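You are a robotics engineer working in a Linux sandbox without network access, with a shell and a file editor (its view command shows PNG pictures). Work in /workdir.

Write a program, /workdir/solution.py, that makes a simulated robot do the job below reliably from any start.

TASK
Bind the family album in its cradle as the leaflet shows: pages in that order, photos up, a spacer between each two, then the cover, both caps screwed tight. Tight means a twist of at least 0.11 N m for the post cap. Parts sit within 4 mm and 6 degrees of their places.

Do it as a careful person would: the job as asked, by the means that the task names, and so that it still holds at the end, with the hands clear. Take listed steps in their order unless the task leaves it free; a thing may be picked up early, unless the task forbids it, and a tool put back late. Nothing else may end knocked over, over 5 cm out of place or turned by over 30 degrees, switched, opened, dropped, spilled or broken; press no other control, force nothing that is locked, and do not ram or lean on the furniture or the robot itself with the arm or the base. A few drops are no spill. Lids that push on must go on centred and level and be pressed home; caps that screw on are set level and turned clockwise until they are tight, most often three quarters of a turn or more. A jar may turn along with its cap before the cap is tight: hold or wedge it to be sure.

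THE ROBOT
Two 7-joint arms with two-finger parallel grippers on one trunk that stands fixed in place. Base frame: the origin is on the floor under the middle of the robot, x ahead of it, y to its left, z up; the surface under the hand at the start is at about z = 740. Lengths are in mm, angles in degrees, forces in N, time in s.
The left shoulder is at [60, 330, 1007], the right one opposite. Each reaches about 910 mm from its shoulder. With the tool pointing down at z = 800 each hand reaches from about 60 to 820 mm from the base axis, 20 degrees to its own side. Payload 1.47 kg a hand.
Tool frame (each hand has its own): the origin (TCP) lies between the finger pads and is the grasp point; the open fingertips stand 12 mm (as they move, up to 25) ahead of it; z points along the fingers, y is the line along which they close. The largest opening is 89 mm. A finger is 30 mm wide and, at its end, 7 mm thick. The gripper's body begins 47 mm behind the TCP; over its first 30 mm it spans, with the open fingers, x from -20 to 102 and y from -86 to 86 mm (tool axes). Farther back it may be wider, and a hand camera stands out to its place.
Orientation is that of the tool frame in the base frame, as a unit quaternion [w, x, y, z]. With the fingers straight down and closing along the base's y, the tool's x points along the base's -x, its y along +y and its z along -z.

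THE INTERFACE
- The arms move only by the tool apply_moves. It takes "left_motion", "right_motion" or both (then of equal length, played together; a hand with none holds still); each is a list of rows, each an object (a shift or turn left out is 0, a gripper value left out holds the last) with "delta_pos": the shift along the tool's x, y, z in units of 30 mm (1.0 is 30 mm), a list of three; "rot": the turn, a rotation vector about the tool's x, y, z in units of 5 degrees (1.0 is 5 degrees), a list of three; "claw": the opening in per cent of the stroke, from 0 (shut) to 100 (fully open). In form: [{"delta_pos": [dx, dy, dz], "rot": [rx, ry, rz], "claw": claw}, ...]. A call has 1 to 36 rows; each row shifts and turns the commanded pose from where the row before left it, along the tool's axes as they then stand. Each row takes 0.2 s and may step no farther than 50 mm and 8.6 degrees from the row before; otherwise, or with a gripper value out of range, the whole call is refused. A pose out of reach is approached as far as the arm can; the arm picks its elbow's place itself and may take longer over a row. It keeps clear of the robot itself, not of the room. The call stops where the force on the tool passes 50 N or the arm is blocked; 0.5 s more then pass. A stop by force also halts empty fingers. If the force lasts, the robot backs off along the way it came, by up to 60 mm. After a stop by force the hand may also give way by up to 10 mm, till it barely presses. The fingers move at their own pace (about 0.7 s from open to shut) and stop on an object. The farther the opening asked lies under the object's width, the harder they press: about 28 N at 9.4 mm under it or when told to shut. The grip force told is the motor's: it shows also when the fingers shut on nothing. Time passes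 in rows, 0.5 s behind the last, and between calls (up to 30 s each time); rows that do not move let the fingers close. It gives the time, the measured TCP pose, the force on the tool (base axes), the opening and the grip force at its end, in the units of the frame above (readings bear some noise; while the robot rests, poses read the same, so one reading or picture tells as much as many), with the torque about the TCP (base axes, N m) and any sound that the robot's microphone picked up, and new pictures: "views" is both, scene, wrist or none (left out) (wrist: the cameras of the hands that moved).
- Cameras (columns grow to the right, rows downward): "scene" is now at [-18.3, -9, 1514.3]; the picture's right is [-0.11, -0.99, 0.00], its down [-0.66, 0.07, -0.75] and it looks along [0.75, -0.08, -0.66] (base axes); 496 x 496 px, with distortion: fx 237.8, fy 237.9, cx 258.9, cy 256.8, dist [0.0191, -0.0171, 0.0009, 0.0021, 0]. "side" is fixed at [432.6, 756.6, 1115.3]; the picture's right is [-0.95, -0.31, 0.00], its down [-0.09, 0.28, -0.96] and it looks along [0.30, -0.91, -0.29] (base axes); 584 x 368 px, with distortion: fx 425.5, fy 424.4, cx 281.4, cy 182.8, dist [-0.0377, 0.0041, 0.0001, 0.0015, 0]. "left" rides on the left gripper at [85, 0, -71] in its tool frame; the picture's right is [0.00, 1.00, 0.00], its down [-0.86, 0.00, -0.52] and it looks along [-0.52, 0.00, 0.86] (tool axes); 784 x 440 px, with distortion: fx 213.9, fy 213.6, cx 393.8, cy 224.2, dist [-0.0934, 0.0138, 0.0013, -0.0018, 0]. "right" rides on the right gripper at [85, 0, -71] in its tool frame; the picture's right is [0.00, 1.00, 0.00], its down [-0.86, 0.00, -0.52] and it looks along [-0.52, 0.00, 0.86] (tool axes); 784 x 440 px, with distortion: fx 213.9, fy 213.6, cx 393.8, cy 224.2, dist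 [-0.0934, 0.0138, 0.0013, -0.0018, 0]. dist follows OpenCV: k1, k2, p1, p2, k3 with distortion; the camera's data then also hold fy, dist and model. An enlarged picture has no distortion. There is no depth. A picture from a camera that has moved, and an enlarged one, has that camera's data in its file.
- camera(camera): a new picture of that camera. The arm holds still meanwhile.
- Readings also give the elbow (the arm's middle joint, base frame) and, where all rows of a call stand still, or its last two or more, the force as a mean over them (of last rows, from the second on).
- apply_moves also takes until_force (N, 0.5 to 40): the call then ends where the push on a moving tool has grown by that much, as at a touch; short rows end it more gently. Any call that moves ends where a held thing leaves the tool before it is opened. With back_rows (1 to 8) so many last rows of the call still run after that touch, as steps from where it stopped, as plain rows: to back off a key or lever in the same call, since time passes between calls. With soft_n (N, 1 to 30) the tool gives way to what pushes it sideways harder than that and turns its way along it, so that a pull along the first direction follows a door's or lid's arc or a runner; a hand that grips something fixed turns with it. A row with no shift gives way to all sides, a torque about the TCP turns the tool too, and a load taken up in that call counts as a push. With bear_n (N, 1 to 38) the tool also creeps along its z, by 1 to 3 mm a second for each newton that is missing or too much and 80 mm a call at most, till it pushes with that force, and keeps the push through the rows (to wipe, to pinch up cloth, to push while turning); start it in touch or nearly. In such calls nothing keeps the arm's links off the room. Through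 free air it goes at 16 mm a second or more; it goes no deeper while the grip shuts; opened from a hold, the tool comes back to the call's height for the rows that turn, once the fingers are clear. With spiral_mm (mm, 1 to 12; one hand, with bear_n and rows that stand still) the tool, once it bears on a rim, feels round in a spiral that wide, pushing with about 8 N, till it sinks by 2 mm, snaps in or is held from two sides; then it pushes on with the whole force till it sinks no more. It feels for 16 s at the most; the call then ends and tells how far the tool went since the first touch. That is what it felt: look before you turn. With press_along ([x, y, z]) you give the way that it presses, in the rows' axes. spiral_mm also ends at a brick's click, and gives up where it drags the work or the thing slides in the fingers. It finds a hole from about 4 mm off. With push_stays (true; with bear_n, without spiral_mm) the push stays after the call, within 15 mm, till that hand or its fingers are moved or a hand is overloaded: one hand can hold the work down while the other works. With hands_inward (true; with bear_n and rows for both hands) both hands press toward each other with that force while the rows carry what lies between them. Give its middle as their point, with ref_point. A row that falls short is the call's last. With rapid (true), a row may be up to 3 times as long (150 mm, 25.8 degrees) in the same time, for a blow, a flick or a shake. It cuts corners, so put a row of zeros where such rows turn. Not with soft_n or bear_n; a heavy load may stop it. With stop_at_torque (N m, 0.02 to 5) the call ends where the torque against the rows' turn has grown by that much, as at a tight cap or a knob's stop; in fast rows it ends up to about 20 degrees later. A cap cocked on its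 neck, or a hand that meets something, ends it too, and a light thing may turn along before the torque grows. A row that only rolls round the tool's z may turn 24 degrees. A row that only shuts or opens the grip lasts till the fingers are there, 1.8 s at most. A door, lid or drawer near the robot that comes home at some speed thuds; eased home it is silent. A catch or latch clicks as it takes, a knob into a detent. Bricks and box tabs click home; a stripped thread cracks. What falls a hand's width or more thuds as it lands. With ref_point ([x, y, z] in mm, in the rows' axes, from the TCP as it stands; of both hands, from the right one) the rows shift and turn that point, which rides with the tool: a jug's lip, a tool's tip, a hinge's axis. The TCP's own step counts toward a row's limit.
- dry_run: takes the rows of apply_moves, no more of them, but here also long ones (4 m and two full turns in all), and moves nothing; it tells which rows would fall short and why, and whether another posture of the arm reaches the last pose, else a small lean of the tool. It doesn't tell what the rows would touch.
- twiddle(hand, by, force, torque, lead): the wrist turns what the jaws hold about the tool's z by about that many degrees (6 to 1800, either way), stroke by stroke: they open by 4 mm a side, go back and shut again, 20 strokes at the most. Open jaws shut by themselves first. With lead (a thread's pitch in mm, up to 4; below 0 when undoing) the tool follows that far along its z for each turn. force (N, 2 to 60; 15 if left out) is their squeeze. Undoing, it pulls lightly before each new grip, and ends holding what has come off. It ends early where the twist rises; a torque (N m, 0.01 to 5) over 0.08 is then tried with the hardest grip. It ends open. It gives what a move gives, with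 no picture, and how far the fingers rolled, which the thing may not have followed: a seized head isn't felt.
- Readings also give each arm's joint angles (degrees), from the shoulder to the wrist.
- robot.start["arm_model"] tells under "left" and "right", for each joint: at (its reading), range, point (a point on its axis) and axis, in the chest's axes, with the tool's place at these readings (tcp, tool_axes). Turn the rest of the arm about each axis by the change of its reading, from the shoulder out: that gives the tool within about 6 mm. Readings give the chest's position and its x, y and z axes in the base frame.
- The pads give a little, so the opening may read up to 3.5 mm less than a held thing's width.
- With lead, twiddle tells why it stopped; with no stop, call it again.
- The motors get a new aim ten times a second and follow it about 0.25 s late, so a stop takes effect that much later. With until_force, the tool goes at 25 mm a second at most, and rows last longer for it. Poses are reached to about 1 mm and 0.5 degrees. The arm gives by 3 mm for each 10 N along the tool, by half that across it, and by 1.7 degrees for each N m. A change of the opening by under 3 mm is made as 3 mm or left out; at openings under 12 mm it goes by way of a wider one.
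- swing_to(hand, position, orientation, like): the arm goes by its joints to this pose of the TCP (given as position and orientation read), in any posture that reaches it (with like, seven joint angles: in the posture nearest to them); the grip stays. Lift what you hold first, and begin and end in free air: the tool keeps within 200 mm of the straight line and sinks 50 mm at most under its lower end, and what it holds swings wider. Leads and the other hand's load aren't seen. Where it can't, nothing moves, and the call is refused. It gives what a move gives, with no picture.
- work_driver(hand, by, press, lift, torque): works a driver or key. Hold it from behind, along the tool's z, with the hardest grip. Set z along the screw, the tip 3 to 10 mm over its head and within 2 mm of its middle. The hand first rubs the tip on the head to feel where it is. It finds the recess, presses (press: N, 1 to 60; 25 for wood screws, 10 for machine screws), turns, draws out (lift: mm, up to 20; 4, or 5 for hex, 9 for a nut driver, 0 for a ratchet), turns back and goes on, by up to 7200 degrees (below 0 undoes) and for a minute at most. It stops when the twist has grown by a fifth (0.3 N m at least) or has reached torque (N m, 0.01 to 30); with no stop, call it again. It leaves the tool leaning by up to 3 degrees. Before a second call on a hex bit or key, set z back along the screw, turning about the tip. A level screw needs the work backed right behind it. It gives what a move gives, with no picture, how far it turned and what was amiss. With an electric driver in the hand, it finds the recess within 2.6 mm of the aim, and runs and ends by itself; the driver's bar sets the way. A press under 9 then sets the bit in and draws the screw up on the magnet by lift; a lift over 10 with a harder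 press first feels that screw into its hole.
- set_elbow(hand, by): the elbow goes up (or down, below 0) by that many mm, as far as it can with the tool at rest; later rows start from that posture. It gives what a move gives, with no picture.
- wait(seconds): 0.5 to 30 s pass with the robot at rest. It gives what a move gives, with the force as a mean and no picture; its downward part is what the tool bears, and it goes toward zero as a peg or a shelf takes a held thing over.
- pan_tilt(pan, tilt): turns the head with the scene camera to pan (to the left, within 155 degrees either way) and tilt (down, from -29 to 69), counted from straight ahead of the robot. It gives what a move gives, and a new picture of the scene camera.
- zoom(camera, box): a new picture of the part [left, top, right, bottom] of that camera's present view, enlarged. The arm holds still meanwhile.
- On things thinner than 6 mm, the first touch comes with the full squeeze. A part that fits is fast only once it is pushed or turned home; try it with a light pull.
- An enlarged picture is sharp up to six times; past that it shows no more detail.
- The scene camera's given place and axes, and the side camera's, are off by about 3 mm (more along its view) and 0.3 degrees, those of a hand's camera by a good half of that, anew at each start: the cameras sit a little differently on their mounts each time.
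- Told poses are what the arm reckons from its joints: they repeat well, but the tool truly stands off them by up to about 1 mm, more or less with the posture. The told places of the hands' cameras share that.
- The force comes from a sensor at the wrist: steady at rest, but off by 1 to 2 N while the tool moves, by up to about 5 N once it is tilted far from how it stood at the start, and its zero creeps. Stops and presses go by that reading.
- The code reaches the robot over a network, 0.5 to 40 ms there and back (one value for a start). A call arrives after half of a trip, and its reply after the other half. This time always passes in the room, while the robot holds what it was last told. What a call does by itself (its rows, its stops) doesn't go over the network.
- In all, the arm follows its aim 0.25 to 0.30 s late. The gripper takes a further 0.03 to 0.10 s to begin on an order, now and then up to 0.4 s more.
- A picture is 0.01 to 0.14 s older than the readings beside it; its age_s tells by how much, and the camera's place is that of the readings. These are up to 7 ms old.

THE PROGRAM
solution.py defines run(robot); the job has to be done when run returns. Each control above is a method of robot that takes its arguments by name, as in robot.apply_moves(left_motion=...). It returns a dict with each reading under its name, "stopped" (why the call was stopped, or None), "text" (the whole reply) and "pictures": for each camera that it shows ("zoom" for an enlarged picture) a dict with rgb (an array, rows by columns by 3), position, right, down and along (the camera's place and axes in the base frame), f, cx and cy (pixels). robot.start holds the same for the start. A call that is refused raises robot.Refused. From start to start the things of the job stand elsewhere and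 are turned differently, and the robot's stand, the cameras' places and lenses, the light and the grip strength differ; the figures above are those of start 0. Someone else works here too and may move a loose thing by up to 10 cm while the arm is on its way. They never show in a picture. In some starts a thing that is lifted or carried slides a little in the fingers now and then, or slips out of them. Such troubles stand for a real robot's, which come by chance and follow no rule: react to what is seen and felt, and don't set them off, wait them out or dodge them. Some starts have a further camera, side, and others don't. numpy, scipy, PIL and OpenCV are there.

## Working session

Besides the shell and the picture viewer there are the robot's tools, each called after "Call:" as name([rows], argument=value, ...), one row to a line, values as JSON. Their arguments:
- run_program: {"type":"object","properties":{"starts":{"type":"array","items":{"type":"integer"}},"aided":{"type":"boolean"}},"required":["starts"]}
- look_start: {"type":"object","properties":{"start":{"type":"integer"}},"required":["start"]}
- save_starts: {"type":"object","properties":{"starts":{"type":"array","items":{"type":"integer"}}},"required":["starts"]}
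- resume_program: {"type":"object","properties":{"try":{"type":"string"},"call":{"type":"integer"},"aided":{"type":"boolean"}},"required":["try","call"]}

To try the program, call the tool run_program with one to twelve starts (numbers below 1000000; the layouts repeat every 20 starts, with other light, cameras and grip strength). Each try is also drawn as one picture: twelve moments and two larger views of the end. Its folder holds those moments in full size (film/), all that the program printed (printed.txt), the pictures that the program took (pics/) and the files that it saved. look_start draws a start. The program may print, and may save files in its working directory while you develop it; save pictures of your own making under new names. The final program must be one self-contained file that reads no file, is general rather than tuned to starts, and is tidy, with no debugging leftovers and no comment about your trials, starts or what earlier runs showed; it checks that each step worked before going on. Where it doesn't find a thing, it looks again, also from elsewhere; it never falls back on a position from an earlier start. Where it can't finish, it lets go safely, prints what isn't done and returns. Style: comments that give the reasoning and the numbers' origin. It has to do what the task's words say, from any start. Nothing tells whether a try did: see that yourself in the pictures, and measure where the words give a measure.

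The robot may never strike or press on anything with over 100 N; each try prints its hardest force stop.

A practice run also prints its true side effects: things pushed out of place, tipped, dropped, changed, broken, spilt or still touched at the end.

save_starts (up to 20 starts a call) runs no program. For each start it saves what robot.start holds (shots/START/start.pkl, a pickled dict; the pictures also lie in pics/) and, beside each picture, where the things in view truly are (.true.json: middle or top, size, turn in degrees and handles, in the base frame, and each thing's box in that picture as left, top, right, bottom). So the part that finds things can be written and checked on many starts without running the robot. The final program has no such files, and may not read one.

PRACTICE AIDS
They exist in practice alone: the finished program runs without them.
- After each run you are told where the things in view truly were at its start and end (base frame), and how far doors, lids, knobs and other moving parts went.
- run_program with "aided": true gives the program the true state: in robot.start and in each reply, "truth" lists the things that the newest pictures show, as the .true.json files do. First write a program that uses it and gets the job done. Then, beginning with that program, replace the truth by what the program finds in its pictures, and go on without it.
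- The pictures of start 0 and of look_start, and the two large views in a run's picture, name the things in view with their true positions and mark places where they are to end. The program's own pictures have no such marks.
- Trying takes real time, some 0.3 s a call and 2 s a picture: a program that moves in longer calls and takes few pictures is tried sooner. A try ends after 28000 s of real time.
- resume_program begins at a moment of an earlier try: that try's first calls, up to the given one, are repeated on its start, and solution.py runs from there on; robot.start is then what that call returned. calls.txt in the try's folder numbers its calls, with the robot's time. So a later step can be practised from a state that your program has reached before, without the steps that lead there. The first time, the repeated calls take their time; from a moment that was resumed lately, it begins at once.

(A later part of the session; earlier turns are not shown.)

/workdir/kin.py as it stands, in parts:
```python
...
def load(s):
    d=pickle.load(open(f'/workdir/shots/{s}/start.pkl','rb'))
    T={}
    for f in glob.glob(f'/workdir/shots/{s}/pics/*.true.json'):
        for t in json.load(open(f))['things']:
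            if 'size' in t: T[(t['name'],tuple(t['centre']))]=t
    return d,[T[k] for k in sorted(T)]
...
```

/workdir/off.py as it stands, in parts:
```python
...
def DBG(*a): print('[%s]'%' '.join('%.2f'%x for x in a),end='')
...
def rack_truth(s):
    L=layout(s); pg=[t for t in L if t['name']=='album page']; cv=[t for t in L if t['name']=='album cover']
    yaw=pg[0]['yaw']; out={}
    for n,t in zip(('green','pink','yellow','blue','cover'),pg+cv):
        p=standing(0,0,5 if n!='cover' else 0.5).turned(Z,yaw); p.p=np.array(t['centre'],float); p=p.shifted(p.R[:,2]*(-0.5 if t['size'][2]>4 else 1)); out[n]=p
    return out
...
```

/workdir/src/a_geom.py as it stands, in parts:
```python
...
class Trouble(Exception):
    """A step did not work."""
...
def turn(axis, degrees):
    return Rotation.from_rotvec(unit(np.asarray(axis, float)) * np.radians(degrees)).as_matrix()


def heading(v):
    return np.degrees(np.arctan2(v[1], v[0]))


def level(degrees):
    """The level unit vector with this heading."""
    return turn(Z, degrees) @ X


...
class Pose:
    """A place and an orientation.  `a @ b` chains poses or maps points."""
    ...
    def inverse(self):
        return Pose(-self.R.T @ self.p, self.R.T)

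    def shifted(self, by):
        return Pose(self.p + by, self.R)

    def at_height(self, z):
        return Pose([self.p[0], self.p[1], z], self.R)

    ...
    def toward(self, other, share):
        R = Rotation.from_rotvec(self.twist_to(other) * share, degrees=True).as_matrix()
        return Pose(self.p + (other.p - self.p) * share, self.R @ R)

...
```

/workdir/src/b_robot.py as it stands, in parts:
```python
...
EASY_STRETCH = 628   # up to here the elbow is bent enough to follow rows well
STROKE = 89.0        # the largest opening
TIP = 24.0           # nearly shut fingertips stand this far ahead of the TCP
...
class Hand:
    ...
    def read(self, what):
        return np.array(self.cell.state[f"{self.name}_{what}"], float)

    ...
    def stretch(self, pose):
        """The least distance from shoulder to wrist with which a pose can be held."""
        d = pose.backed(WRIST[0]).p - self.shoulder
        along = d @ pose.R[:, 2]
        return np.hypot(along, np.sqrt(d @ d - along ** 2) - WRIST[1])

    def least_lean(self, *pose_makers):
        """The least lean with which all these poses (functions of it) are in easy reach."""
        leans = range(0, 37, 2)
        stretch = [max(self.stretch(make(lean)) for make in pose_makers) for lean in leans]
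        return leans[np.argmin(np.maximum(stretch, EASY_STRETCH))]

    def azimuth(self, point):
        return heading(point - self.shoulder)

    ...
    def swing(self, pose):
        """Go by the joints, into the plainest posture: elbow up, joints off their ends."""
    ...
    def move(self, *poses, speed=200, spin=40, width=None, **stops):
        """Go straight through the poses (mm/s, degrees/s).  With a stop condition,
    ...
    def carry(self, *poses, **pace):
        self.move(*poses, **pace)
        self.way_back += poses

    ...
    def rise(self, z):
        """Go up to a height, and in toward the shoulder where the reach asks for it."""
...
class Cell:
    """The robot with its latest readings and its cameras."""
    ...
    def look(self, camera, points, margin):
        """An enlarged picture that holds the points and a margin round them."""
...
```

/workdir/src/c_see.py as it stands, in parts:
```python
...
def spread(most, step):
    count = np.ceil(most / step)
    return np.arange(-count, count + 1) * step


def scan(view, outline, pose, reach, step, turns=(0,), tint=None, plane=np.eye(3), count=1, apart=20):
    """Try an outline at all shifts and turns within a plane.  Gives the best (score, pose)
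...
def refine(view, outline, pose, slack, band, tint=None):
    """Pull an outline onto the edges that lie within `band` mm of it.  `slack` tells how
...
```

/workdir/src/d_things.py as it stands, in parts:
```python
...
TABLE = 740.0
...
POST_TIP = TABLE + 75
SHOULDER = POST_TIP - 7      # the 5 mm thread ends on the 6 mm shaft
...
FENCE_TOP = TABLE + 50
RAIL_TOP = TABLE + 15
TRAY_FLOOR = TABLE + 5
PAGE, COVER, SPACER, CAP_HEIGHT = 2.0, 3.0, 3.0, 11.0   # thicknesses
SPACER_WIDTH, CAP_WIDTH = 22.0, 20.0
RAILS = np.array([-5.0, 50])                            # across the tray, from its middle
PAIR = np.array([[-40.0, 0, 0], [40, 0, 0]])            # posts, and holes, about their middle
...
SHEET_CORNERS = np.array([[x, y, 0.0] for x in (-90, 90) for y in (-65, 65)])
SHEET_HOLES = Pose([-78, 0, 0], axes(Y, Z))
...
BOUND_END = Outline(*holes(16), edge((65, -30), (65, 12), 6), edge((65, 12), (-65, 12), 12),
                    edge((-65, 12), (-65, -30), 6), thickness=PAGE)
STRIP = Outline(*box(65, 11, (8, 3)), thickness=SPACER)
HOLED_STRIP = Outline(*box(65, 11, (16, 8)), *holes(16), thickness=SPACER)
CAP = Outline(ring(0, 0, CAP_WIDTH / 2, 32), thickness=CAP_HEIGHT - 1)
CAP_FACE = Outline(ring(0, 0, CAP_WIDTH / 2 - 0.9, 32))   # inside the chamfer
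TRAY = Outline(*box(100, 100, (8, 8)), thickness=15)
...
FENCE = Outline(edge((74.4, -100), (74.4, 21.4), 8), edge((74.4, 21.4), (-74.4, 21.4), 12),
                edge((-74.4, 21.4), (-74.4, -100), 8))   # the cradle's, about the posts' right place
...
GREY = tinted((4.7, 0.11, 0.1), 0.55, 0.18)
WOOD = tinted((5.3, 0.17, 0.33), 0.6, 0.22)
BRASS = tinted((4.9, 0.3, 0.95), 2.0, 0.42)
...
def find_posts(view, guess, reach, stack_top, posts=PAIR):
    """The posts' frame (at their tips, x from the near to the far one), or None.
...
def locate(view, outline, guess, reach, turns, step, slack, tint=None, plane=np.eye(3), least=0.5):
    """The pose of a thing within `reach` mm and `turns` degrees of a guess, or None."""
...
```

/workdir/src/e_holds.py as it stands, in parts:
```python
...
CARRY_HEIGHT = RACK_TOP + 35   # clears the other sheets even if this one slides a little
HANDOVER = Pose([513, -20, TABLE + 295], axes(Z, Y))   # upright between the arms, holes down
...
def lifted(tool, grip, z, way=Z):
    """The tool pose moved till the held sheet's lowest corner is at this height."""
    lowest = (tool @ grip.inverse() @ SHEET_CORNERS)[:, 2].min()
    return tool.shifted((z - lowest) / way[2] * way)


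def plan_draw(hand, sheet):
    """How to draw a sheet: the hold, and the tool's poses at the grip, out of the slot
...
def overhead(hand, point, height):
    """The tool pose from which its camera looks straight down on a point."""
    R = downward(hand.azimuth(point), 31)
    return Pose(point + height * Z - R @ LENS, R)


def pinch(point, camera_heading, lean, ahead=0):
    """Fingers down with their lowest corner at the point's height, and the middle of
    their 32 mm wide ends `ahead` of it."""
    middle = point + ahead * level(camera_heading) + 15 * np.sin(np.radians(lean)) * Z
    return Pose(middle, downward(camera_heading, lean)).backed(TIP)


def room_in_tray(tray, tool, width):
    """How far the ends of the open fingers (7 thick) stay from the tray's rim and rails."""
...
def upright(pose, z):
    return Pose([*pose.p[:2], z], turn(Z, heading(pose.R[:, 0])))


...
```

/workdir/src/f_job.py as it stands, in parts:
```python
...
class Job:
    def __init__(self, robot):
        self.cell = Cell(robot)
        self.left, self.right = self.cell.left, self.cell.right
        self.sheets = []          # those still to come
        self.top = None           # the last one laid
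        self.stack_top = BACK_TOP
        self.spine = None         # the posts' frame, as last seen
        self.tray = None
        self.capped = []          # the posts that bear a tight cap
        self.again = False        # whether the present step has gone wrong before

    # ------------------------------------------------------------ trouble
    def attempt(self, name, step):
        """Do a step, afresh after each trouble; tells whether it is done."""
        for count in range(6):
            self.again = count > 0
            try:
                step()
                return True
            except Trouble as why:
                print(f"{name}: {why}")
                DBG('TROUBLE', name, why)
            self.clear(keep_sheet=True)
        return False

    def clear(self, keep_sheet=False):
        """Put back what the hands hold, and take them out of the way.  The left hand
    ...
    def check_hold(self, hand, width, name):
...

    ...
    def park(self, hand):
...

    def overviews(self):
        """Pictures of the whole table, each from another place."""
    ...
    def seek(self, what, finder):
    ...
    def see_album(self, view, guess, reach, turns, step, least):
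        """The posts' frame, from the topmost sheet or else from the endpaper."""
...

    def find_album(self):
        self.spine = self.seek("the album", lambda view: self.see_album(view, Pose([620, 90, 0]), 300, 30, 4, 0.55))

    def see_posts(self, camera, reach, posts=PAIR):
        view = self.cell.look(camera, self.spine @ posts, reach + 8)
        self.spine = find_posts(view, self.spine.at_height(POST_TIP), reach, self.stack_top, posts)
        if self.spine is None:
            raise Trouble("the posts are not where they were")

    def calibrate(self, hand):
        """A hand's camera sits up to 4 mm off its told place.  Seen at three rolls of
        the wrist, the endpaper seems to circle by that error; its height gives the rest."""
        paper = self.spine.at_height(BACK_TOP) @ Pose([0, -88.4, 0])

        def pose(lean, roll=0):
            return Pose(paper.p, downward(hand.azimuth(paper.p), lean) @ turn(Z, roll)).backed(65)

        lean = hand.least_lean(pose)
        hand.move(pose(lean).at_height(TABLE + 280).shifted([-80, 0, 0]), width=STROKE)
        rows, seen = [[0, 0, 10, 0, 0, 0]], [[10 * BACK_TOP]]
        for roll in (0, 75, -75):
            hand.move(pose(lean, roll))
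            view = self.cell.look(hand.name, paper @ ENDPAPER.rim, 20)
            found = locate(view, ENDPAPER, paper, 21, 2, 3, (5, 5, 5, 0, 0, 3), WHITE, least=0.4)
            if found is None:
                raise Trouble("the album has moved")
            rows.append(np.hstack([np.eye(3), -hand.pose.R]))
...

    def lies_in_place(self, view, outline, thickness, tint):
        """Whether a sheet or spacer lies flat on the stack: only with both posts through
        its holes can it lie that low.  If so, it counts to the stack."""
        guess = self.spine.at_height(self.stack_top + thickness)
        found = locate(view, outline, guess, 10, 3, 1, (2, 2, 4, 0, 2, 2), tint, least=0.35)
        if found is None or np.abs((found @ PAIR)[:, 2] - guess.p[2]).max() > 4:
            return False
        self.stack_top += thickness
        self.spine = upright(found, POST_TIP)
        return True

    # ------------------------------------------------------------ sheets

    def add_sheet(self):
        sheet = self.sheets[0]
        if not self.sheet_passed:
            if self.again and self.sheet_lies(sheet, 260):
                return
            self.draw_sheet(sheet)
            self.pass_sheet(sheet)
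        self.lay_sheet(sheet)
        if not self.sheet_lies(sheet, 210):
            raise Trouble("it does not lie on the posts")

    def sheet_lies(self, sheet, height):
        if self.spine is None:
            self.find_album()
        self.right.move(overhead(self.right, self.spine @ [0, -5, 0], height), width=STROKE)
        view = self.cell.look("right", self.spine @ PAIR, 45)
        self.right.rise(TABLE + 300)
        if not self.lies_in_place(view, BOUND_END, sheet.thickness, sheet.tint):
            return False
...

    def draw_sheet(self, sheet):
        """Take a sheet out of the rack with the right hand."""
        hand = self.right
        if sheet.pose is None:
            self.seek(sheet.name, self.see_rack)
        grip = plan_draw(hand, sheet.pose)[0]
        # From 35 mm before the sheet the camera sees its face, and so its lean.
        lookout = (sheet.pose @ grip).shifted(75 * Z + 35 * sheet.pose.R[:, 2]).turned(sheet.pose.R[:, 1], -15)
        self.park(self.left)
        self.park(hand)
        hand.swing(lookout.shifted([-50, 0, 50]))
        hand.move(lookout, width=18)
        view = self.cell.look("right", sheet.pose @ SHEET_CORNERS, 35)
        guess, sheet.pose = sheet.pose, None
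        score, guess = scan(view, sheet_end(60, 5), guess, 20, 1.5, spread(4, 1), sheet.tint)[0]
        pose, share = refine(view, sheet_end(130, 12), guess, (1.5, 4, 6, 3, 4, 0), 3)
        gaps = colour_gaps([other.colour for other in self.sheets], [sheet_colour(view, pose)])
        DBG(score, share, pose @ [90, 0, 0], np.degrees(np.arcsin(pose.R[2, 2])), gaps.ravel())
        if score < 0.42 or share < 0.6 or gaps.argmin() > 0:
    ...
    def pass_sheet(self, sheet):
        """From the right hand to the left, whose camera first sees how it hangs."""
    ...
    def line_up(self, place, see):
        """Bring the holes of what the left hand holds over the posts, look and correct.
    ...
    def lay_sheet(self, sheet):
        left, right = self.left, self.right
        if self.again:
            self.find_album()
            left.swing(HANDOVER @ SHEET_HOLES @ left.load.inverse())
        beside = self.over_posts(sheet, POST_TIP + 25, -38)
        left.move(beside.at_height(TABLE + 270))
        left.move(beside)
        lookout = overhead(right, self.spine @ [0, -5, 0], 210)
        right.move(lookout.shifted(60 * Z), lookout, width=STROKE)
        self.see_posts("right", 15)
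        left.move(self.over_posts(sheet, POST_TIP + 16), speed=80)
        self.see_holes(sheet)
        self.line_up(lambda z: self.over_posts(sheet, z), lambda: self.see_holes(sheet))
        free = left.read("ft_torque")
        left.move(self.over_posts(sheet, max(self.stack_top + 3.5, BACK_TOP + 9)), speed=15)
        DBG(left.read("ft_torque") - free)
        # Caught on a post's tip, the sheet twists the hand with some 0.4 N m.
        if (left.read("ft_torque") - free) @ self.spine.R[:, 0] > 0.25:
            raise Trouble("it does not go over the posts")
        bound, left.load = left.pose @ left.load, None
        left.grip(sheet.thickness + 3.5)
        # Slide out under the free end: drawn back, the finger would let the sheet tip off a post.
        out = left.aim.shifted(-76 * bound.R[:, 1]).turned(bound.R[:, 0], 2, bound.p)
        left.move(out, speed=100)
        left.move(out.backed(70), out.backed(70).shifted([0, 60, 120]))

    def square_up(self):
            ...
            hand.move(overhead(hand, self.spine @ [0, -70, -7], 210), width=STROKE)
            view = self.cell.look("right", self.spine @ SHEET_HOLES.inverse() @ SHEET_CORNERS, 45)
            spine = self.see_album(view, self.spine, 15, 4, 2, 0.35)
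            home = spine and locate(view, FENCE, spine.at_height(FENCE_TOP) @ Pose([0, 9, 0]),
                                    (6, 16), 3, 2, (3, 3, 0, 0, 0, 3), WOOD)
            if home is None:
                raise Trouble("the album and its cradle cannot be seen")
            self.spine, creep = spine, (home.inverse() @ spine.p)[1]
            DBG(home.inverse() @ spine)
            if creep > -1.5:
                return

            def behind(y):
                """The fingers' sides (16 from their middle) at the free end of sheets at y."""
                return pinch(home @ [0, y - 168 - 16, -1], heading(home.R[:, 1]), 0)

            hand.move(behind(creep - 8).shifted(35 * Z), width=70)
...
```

View /workdir/v/a.jpg

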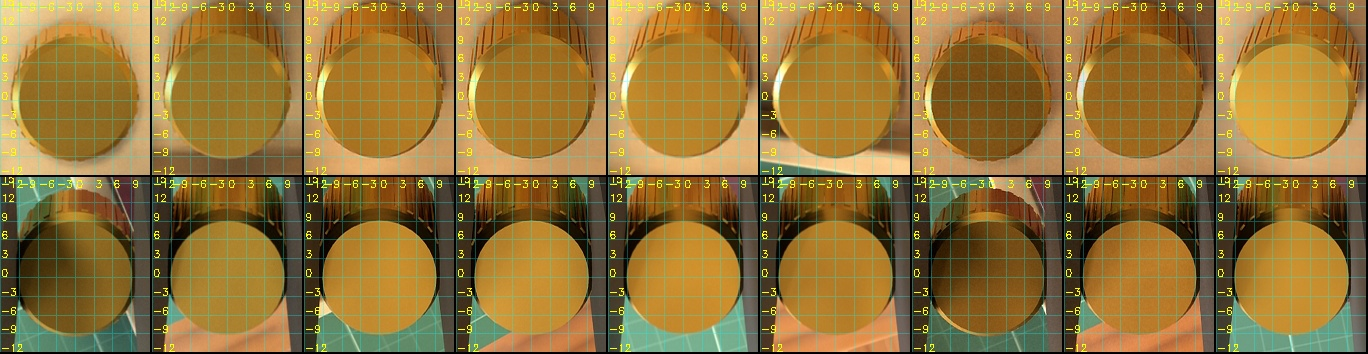

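```bash
cd /workdir && python - <<'E'
p='/workdir/src/f_job.py'; s=open(p).read()
def rep(a,b):
    global s
    assert a in s, a
    s=s.replace(a,b)
rep('''        self.capped = []          # the posts that bear a tight cap
        self.again = False        # whether the present step has gone wrong before
''','''        self.vacant = None        # a place on its rails from which a spacer was taken
        self.capped = []          # the posts that bear a tight cap
        self.again = 0            # how often the present step has gone wrong
        self.let_go = False       # whether its part has been left on the posts
''')
rep('''        for count in range(6):
            self.again = count > 0
            try:''','''        self.let_go = False
        for self.again in range(8):
            try:''')
rep('''    def find_album(self):
        self.spine = self.seek("the album", lambda view: self.see_album(view, Pose([620, 90, 0]), 300, 30, 4, 0.55))

    def see_posts(self, camera, reach, posts=PAIR):
        view = self.cell.look(camera, self.spine @ posts, reach + 8)
        self.spine = find_posts(view, self.spine.at_height(POST_TIP), reach, self.stack_top, posts)
        if self.spine is None:
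            raise Trouble("the posts are not where they were")
''','''    def find_album(self):
        anywhere = Pose([620, 90, 0])
        self.spine = self.seek("the album", lambda view: self.see_album(view, anywhere, 300, 30, 4, 0.55))

    def view_album(self):
        """Look down on the album with the right hand, and seek it if it is gone."""
        hand = self.right
        self.park(self.left)
        for _ in range(2):
            hand.rise(TABLE + 200)
            hand.move(overhead(hand, self.spine @ [0, -70, -7], 210 + 10 * self.again), width=STROKE)
            view = self.cell.look("right", self.spine @ SHEET_HOLES.inverse() @ SHEET_CORNERS, 45)
            spine = self.see_album(view, self.spine, 20, 4, 2, 0.4)
            if spine is not None:
                self.spine = spine
                return view
            self.find_album()
        raise Trouble("the album cannot be seen from above")

    def see_posts(self, camera, reach, posts=PAIR):
        view = self.cell.look(camera, self.spine @ posts, reach + 8)
        spine = find_posts(view, self.spine.at_height(POST_TIP), reach, self.stack_top, posts)
        if spine is None:
            raise Trouble("the posts are not where they were")
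        self.spine = spine
''')
rep('''    def lies_in_place(self, view, outline, thickness, tint):
        """Whether a sheet or spacer lies flat on the stack: only with both posts through
        its holes can it lie that low.  If so, it counts to the stack."""
        guess = self.spine.at_height(self.stack_top + thickness)
        found = locate(view, outline, guess, 10, 3, 1, (2, 2, 4, 0, 2, 2), tint, least=0.35)
        if found is None or np.abs((found @ PAIR)[:, 2] - guess.p[2]).max() > 4:
            return False
        self.stack_top += thickness
        self.spine = upright(found, POST_TIP)
        return True
''','''    def check_stack(self, hand, outline, thickness, tint):
        """A sheet or spacer has to lie flat on the stack: only with both posts through
        its holes can it lie that low.  If so, it counts to the stack."""
        guess = self.spine.at_height(self.stack_top + thickness)
        view = self.cell.look(hand.name, guess @ outline.rim, 22)
        found = locate(view, outline, guess, 10, 3, 1, (2, 2, 4, 0, 2, 2), tint, least=0.35)
        if found is None or np.abs((found @ PAIR)[:, 2] - guess.p[2]).max() > 4:
            raise Trouble("it does not lie on the posts")
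        self.stack_top += thickness
        self.spine = upright(found, POST_TIP)
''')
a=s.index("    def add_sheet(self):"); b=s.index("    def draw_sheet(self, sheet):")
s=s[:a]+'''    def add_sheet(self):
        sheet, hand = self.sheets[0], self.right
        if self.let_go:
            hand.move(overhead(hand, self.spine.p, 210 + 15 * self.again), width=STROKE)
        else:
            if self.sheet_passed:
                self.view_album()
                self.park(hand)
                self.left.swing(HANDOVER @ SHEET_HOLES @ self.left.load.inverse())
            else:
                self.draw_sheet(sheet)
                self.pass_sheet(sheet)
            self.lay_sheet(sheet)
        self.check_stack(hand, BOUND_END, sheet.thickness, sheet.tint)
        self.top = self.sheets.pop(0)
        hand.rise(TABLE + 300)

'''+s[b:]
rep('''        if self.again:
            self.find_album()
            left.swing(HANDOVER @ SHEET_HOLES @ left.load.inverse())
''','')
rep('''        bound, left.load = left.pose @ left.load, None
''','''        bound, left.load, self.let_go = left.pose @ left.load, None, True
''')
a=s.index('''        hand = self.right
        if self.again:
            self.find_album()'''); b=s.index("            DBG(home.inverse() @ spine)")
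s=s[:a]+'''        hand = self.right
        for _ in range(4):
            view = self.view_album()
            guess = self.spine.at_height(FENCE_TOP) @ Pose([0, 9, 0])
            home = locate(view, FENCE, guess, (6, 16), 3, 2, (3, 3, 0, 0, 0, 3), WOOD)
            if home is None:
                raise Trouble("the cradle cannot be seen")
            creep = (home.inverse() @ self.spine.p)[1]
'''+s[b:].replace("DBG(home.inverse() @ spine)","DBG(home.inverse() @ self.spine)")
open(p,'w').write(s)
E
cat > src/g_small.py <<'E'

    # ------------------------------------------------------------ spacers and caps

    def support(self, point):
        """The height of what lies under a point: the album, the tray's floor or the table."""
        x, y, _ = self.spine.inverse() @ point
        if abs(x) < 70 and -168 < y < 20:
            return self.stack_top
        if self.tray is not None and np.abs((self.tray.inverse() @ point)[:2]).max() < 100:
            return TRAY_FLOOR
        return TABLE

    def lookouts(self):
        """Where to look for a small part: the tray, then the table all round.  After
        trouble the album comes first, since nothing may be left lying on it."""
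        album = self.spine.at_height(self.stack_top) @ [0, -50, 0]
        if self.again:
            yield album
        if self.tray is not None:
            yield self.tray.p
        for view in itertools.islice(self.overviews(), 2):
            score, tray = scan(view, TRAY, Pose([620, 200, RAIL_TOP]), 320, 5, spread(45, 3), WOOD)[0]
            DBG(score, tray)
            if score > 0.4:
                self.tray = tray
                yield tray.p
        for x, y in ((-130, 120), (-130, 330), (60, 420), (60, 140), (-130, -80)):
            yield np.array([album[0] + x, album[1] + y, TABLE])

    def find_part(self, finder):
        """Look down with the left hand, spot by spot, till the finder sees its part."""
        hand = self.left
        if self.again:
            self.view_album()
        self.park(self.right)
        for spot in self.lookouts():
            lookout = overhead(hand, spot, 260)
            if hand.aim.R[2, 2] > -0.6:
                self.park(hand)
            hand.rise(lookout.p[2])
            hand.move(lookout, width=STROKE)
            view = self.cell.look("left", spot, 170)
            found = finder(view, spot)
            if found is not None:
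                if self.support(found.p) == TRAY_FLOOR:
                    tray = locate(view, TRAY, self.tray, 100, 30, 4, (4, 4, 0, 0, 0, 3), WOOD, least=0.45)
                    self.tray = tray or self.tray
                return found
        raise Trouble("it cannot be found")

    def roomiest(self, grasps, width):
        """Of grasps in their order of liking, the first that keeps 3 mm off the tray."""
        if self.tray is None:
            return grasps[0]
        return max(grasps, key=lambda grasp: min(room_in_tray(self.tray, grasp, width), 3))

    def pick(self, part, grasp, width):
        """Take a small part with the left hand; tells how deep its fingers got."""
        hand = self.left
        hand.move(grasp.shifted(14 * Z), speed=80)
        if hand.move(grasp, until_force=4):
            hand.move(hand.aim.shifted(3 * Z), hand.aim.shifted(0.3 * Z))
        depth = part.p[2] - (hand.pose @ [[-15, 0, TIP], [15, 0, TIP]])[:, 2].min()
        DBG(depth)
        if depth < 1.5:
            raise Trouble("the fingers met something beside it")
        hand.grip(0)
        self.check_hold(hand, width, "it")
        hand.load, hand.way_back = hand.pose.inverse() @ part, [hand.aim]
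        hand.carry(hand.aim.shifted(25 * Z), speed=60)
        hand.rise(POST_TIP + 60)
        hand.carry(hand.aim)
        self.check_hold(hand, width, "it")
        return depth

    def see_spacer(self, view, spot):
        for score, pose in scan(view, STRIP, Pose(spot + SPACER * Z), 170, 2.5, spread(90, 2.5), GREY, count=3):
            pose, share = refine(view, STRIP, pose, (3, 3, 6, 0, 0, 3), 5, GREY)
            DBG(score, share, pose)
            if score > 0.5 and share > 0.75:
                return Pose(pose.p, turn(Z, (heading(pose.R[:, 0]) + 90) % 180 - 90))
        return None

    def take_spacer(self):
        hand = self.left
        strip = self.find_part(self.see_spacer)

        def grasp(lean, shift=0):
            """Deep between the tray's rails, or else down to whatever it lies on."""
            point = strip @ [shift, 0, 0]
            point[2] = max(point[2] - SPACER - 7.5, self.support(point) + 0.3)
            return pinch(point, heading(strip.R[:, 0]), lean)

        lean = hand.least_lean(grasp, lambda lean: pinch(self.spine.p + 15 * Z, heading(self.spine.R[:, 0]), lean))
        hand.move(grasp(lean).shifted([-20, 0, 45]), width=36)
        view = self.cell.look("left", strip @ STRIP.rim, 20)
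        strip = locate(view, HOLED_STRIP, strip, 12, 4, 1.5, (3, 3, 5, 0, 4, 3), GREY)
        if strip is None:
            raise Trouble("it has moved")
        on_rails = np.abs((strip @ PAIR)[:, 2] - RAIL_TOP - SPACER).max() < 2.5
        if on_rails:
            strip = upright(strip, RAIL_TOP + SPACER)
        grasps = [grasp(lean, shift) for shift in sorted(spread(24, 3), key=abs)]
        if self.pick(strip, self.roomiest(grasps, 36), SPACER_WIDTH) > 6:
            if on_rails and self.tray is not None:
                self.vacant = self.tray.inverse() @ strip
        elif self.vacant is not None:
            place = self.tray @ Pose([RAILS.mean(), self.vacant.p[1], SPACER]) @ hand.load.inverse()
            hand.way_back = [place, place.shifted(12 * Z), place.at_height(hand.aim.p[2])]
            raise Trouble("it is held by the very tips, and goes back on the rails for a deeper grip")

    def see_held_spacer(self, reach):
        hand = self.left
        guess = hand.pose @ hand.load
        view = self.cell.look("left", guess @ STRIP.rim, 12)
        found = locate(view, HOLED_STRIP, guess, (reach, 2), 0, 1, (3, 1, 3, 0, 4, 1), GREY, guess.R, 0.35)
        if found is None:
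            raise Trouble("it cannot be seen in the hand")
        hand.load = hand.pose.inverse() @ found

    def add_spacer(self):
        hand = self.left

        def place(z, x=0, y=0):
            return self.spine.at_height(z + SPACER) @ Pose([x, y, 0]) @ hand.load.inverse()

        if self.let_go:
            self.let_go = False   # if this second look fails too, it is taken up again
            hand.move(overhead(hand, self.spine.p, 200), width=STROKE)
        else:
            self.take_spacer()
            lookout = place(POST_TIP + 30, -60, 24)
            hand.carry(lookout)
            self.see_posts("left", 12)
            self.see_held_spacer(10)
            self.line_up(place, lambda: self.see_held_spacer(5))
            # The fingertips stand up to 8 mm below it.
            goal = place(self.stack_top + 9)
            touched = hand.move(goal, speed=15, until_force=3)
            DBG(touched, hand.pose.p - goal.p)
            if hand.pose.p[2] > place(POST_TIP - 2).p[2]:
                raise Trouble("it does not go over the posts")
            self.check_hold(hand, SPACER_WIDTH, "it")
            hand.load, self.let_go = None, True
            hand.grip(SPACER_WIDTH + 5)
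            hand.move(hand.aim.shifted(30 * Z), speed=80)
            hand.move(lookout.shifted(-14 * Y), width=60)
        self.check_stack(hand, STRIP, SPACER, GREY)

    def see_cap(self, view, spot):
        top = self.support(spot) + CAP_HEIGHT
        for score, pose in scan(view, CAP, Pose(spot).at_height(top), 170, 2.5, tint=BRASS, count=4):
            pose, share = refine(view, CAP, pose, (3, 3, 0, 0, 0, 0), 4, BRASS)
            ray = pose.p - view.pose.p
            # On the cover it would lie higher, and so nearer to the camera.
            point = next(point for z in (self.stack_top, TRAY_FLOOR, TABLE)
                         for point in [view.pose.p + ray * (z + CAP_HEIGHT - view.pose.p[2]) / ray[2]]
                         if self.support(point) >= z)
            DBG(score, share, point)
            bound = any(np.linalg.norm((self.spine @ PAIR[i] - point)[:2]) < 12 for i in self.capped)
            if score > 0.6 and share > 0.75 and not bound:
                return Pose(point)
        return None

    def see_cap_face(self, guess, reach):
        view = self.cell.look("left", guess.p, reach + 16)
        cap = locate(view, CAP, guess, reach, 0, 1, (2, 2, 0, 0, 0, 0), BRASS)
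        if cap is None:
            raise Trouble("it is not where it was")
        return refine(view, CAP_FACE, cap, (1, 1, 0, 0, 0, 0), 1, BRASS)[0]

    def turning_lean(self, post):
        facing = self.left.azimuth(post)
        return self.left.least_lean(*[lambda lean, way=way: pinch(post, facing + way, lean, 8) for way in (-45, 45)])

    def take_cap(self, post):
        """The cap sits 8 mm behind the fingers' middle, where the tray's rim leaves room."""
        hand = self.left
        cap = self.find_part(self.see_cap)
        along = hand.azimuth(cap.p) if self.support(cap.p) != TRAY_FLOOR else heading(self.tray.R[:, 0])

        def grasp(lean, way=0, ahead=8):
            return pinch(cap.p - (CAP_HEIGHT - 3) * Z, along + way, lean, ahead)

        def best():
            return self.roomiest([grasp(lean, way, ahead) for way in sorted(spread(90, 15), key=abs)
                                  for ahead in (8, 0, -8)], 34)

        lean = max(self.turning_lean(post), hand.least_lean(grasp))
        hand.move(best().shifted(40 * Z - 10 * level(along)), width=34)
        cap = self.see_cap_face(cap, 14)
        grasp = best()
        if self.pick(Pose(cap.p, turn(Z, heading(grasp.R[:, 0]))), grasp, CAP_WIDTH) < 5:
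            raise Trouble("the fingers met something beside it")

    def see_held_cap(self):
        """It can only slide down between the pads, which its bearing from the camera shows."""
        hand = self.left
        guess = hand.pose @ hand.load
        found = locate(self.cell.look("left", guess.p, 22), CAP_FACE, guess, (6, 1.5), 0, 0.7,
                       (0, 1, 2, 0, 0, 0), BRASS, guess.R[:, ::-1], 0.4)
        if found is None or (hand.pose.inverse() @ found.p)[2] > TIP - 1:
            raise Trouble("it has slid in the fingers")
        hand.load = hand.pose.inverse() @ found

    def set_cap(self, index):
        """The cap's bore takes the post from about 1 mm off and then sinks by 4 mm.
        Where it stays on the tip, feel for the bore all round."""
        hand = self.left
        facing = turn(Z, hand.azimuth(self.spine @ PAIR[index]))

        def place(z, off):
            post = Pose(self.spine @ PAIR[index] + off, facing)
            return post.at_height(z + CAP_HEIGHT) @ hand.load.inverse()

        hand.carry(place(POST_TIP + 25, -50 * facing[:, 0]))
        self.see_posts("left", 8, PAIR[index:index + 1])
        self.see_held_cap()
        rings = [radius * facing @ level(way) for radius in (1.3, 2.4) for way in (180, 0, 120, 300, 60, 240)]
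        hand.move(place(POST_TIP + 12, 0))
        for off in [0] + rings:
            hand.move(place(POST_TIP + 3, off), speed=60)
            hand.move(place(POST_TIP - 7, off), speed=10, until_force=2.5)
            self.see_held_cap()
            cap = hand.pose @ hand.load
            sunk = POST_TIP + CAP_HEIGHT - cap.p[2]
            DBG(off, sunk, cap.p - self.spine @ PAIR[index])
            if 2.3 < sunk < 6:
                hand.load, self.let_go = None, True
                return cap.p
            hand.move(hand.aim.shifted((sunk + 3) * Z), speed=60)
        raise Trouble("it does not go on its post")

    def add_cap(self, index):
        hand = self.left
        post = self.spine @ PAIR[index]
        if self.let_go:
            self.let_go = False   # unless it is still there, it has to be fetched again
            self.view_album()
            self.park(self.right)
            top = (self.spine @ Pose(PAIR[index])).at_height(SHOULDER + CAP_HEIGHT + 1.5)
            hand.move(overhead(hand, top.p, 200), width=CAP_WIDTH + 8)
            axis, self.let_go = self.see_cap_face(top, 5).p, True
            hand.move(pinch(axis + 10 * Z, hand.azimuth(post), self.turning_lean(post), 8))
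        else:
            self.take_cap(post)
            axis = self.set_cap(index)
        self.tighten(axis)
        self.capped.append(index)
        hand.move(hand.aim.shifted(40 * Z), speed=80)

    def tighten(self, axis):
        """Turn clockwise, stroke by stroke, till the twist passes 0.15 N m twice running."""
        hand = self.left
        facing, lean = hand.azimuth(axis), self.turning_lean(Pose(axis).at_height(POST_TIP).p)
        axis = Pose(axis).at_height(self.stack_top + 3.5).p

        def stroke(start, end):
            ways = np.linspace(start, end, int(abs(end - start) / 8) + 2)
            return [pinch(axis, facing + way, lean, 8) for way in ways]

        def way():
            return (heading(hand.aim.R[:, 0]) - facing + 180) % 360 - 180

        half = 60 if max(hand.stretch(pose) for pose in stroke(60, -60)) < EASY_STRETCH + 5 else 45
        stopped = False
        for count in range(30):   # the thread takes a good four turns
            hand.grip(CAP_WIDTH + 8)
            hand.move(*stroke(way(), half), spin=43)
            hand.grip(0)
            self.check_hold(hand, CAP_WIDTH, "it")
            before, stopped = stopped, hand.move(*stroke(half, -half)[1:], spin=43, stop_at_torque=0.15)
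            DBG(count, stopped, way(), hand.read("ft_force"))
            if before and stopped and way() > half - 20:
                # The pads slide at about 0.2 N m, so a last short pull cannot overdo it.
                hand.move(*stroke(way(), way() - 25)[1:], spin=43)
                hand.grip(CAP_WIDTH + 8)
                return
        raise Trouble("it does not get tight")


def run(robot):
    job = Job(robot)
    steps = [("reading the leaflet and finding the album", job.get_ready), ("page 1", job.add_sheet)]
    for page in (2, 3, 4):
        steps += [(f"spacer {page - 1}", job.add_spacer), (f"page {page}", job.add_sheet)]
    # The far cap comes first: the hand reaches over the near post to turn it.
    steps += [("the cover", job.add_sheet), ("squaring the album in its cradle", job.square_up),
              ("the far cap", lambda: job.add_cap(1)), ("the near cap", lambda: job.add_cap(0)),
              ("the last check of the album's place", job.square_up)]
    while steps and job.attempt(*steps[0]):
        steps.pop(0)
    job.clear()
    print("Not done: " + "; ".join(name for name, _ in steps) if steps else "The album is bound.")
E
cat > mk.sh <<'E'
cat src/a_geom.py src/b_robot.py src/c_see.py src/d_things.py src/e_holds.py src/f_job.py src/g_small.py src/dev.py $@ > solution.py; python -m pyflakes solution.py 2>/dev/null; python -c "import ast;ast.parse(open('solution.py').read())"
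E
sh mk.sh; python -c "import pyflakes" ; cat > t9.py <<'E'
exec(open('off.py').read()); exec(open('src/e_holds.py').read())
class Rb: start=pickle.load(open('shots/0/start.pkl','rb'))
cell=Cell(Rb); hand=cell.right
for s in range(20):
    T=rack_truth(s); o=[]
    for n in ('green','pink','blue','cover'):
        grip,hold,free,out=plan_draw(hand,T[n])
        near = Pose([470, -230, out.p[2]], out.R)
        path = [near.toward(HANDOVER @ grip, share) for share in np.linspace(0, 1, 11)]
        path = [lifted(pose, grip, CARRY_HEIGHT) for pose in path[:5]] + path[5:]
        lo=[(p@grip.inverse()@SHEET_CORNERS)[:,2].min() for p in path]
        o.append('%d/%d/%d z%d lo%d'%(hand.stretch(hold),hand.stretch(out),max(map(hand.stretch,path)),out.p[2],min(lo)))
    print(s,o)
E
python t9.py
```

```text
0 ['500/615/582 z1146 lo945', '539/617/582 z1142 lo945', '602/608/538 z1086 lo933', '621/616/489 z1083 lo932']
1 ['365/509/582 z1146 lo945', '401/536/582 z1146 lo945', '478/597/582 z1146 lo945', '506/615/582 z1146 lo945']
2 ['312/471/582 z1146 lo945', '346/495/582 z1146 lo945', '419/550/582 z1146 lo945', '445/565/582 z1146 lo945']
3 ['387/525/582 z1146 lo945', '420/550/582 z1146 lo945', '490/606/582 z1146 lo945', '515/609/582 z1146 lo945']
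4 ['475/594/582 z1146 lo945', '503/613/582 z1146 lo945', '594/616/582 z1035 lo922', '604/603/582 z1035 lo922']
5 ['419/550/582 z1146 lo945', '457/580/582 z1146 lo945', '524/617/600 z1167 lo945', '562/600/630 z1133 lo931']
6 ['494/610/582 z1146 lo945', '533/620/582 z1142 lo945', '601/607/582 z1035 lo920', '619/619/538 z1031 lo920']
7 ['481/600/582 z1146 lo945', '510/618/582 z1146 lo945', '601/608/582 z1035 lo922', '607/610/538 z1031 lo922']
8 ['457/579/582 z1146 lo945', '492/608/582 z1146 lo945', '556/618/590 z1167 lo945', '593/584/611 z1133 lo934']
9 ['327/482/582 z1146 lo945', '362/507/582 z1146 lo945', '437/564/582 z1146 lo945', '464/580/582 z1146 lo945']
10 ['372/514/582 z1146 lo945', '410/543/582 z1146 lo945', '486/603/582 z1146 lo945', '513/618/582 z1146 lo945']
11 ['385/523/582 z1146 lo945', '420/550/582 z1146 lo945', '493/609/582 z1146 lo945', '519/616/582 z1146 lo945']
12 ['389/526/582 z1146 lo945', '420/550/582 z1146 lo945', '488/604/582 z1146 lo945', '512/620/582 z1146 lo945']
13 ['499/614/582 z1146 lo945', '538/620/582 z1142 lo945', '601/608/538 z1086 lo933', '619/614/489 z1083 lo933']
14 ['422/552/582 z1146 lo945', '460/582/582 z1146 lo945', '538/618/582 z1142 lo945', '565/586/582 z1090 lo933']
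15 ['360/506/582 z1146 lo945', '397/533/582 z1146 lo945', '474/594/582 z1146 lo945', '501/611/582 z1146 lo945']
16 ['363/507/582 z1146 lo945', '396/532/582 z1146 lo945', '467/587/582 z1146 lo945', '492/604/582 z1146 lo945']
17 ['456/579/582 z1146 lo945', '494/610/582 z1146 lo945', '573/607/615 z1133 lo933', '600/600/624 z1085 lo919']
18 ['388/526/582 z1146 lo945', '425/555/582 z1146 lo945', '502/617/582 z1146 lo945', '529/607/582 z1142 lo945']
19 ['434/561/582 z1146 lo945', '471/591/582 z1146 lo945', '537/620/594 z1167 lo945', '575/598/619 z1133 lo932']Traceback (most recent call last):
  File "<string>", line 1, in <module>
    import pyflakes
ModuleNotFoundError: No module named 'pyflakes'
```

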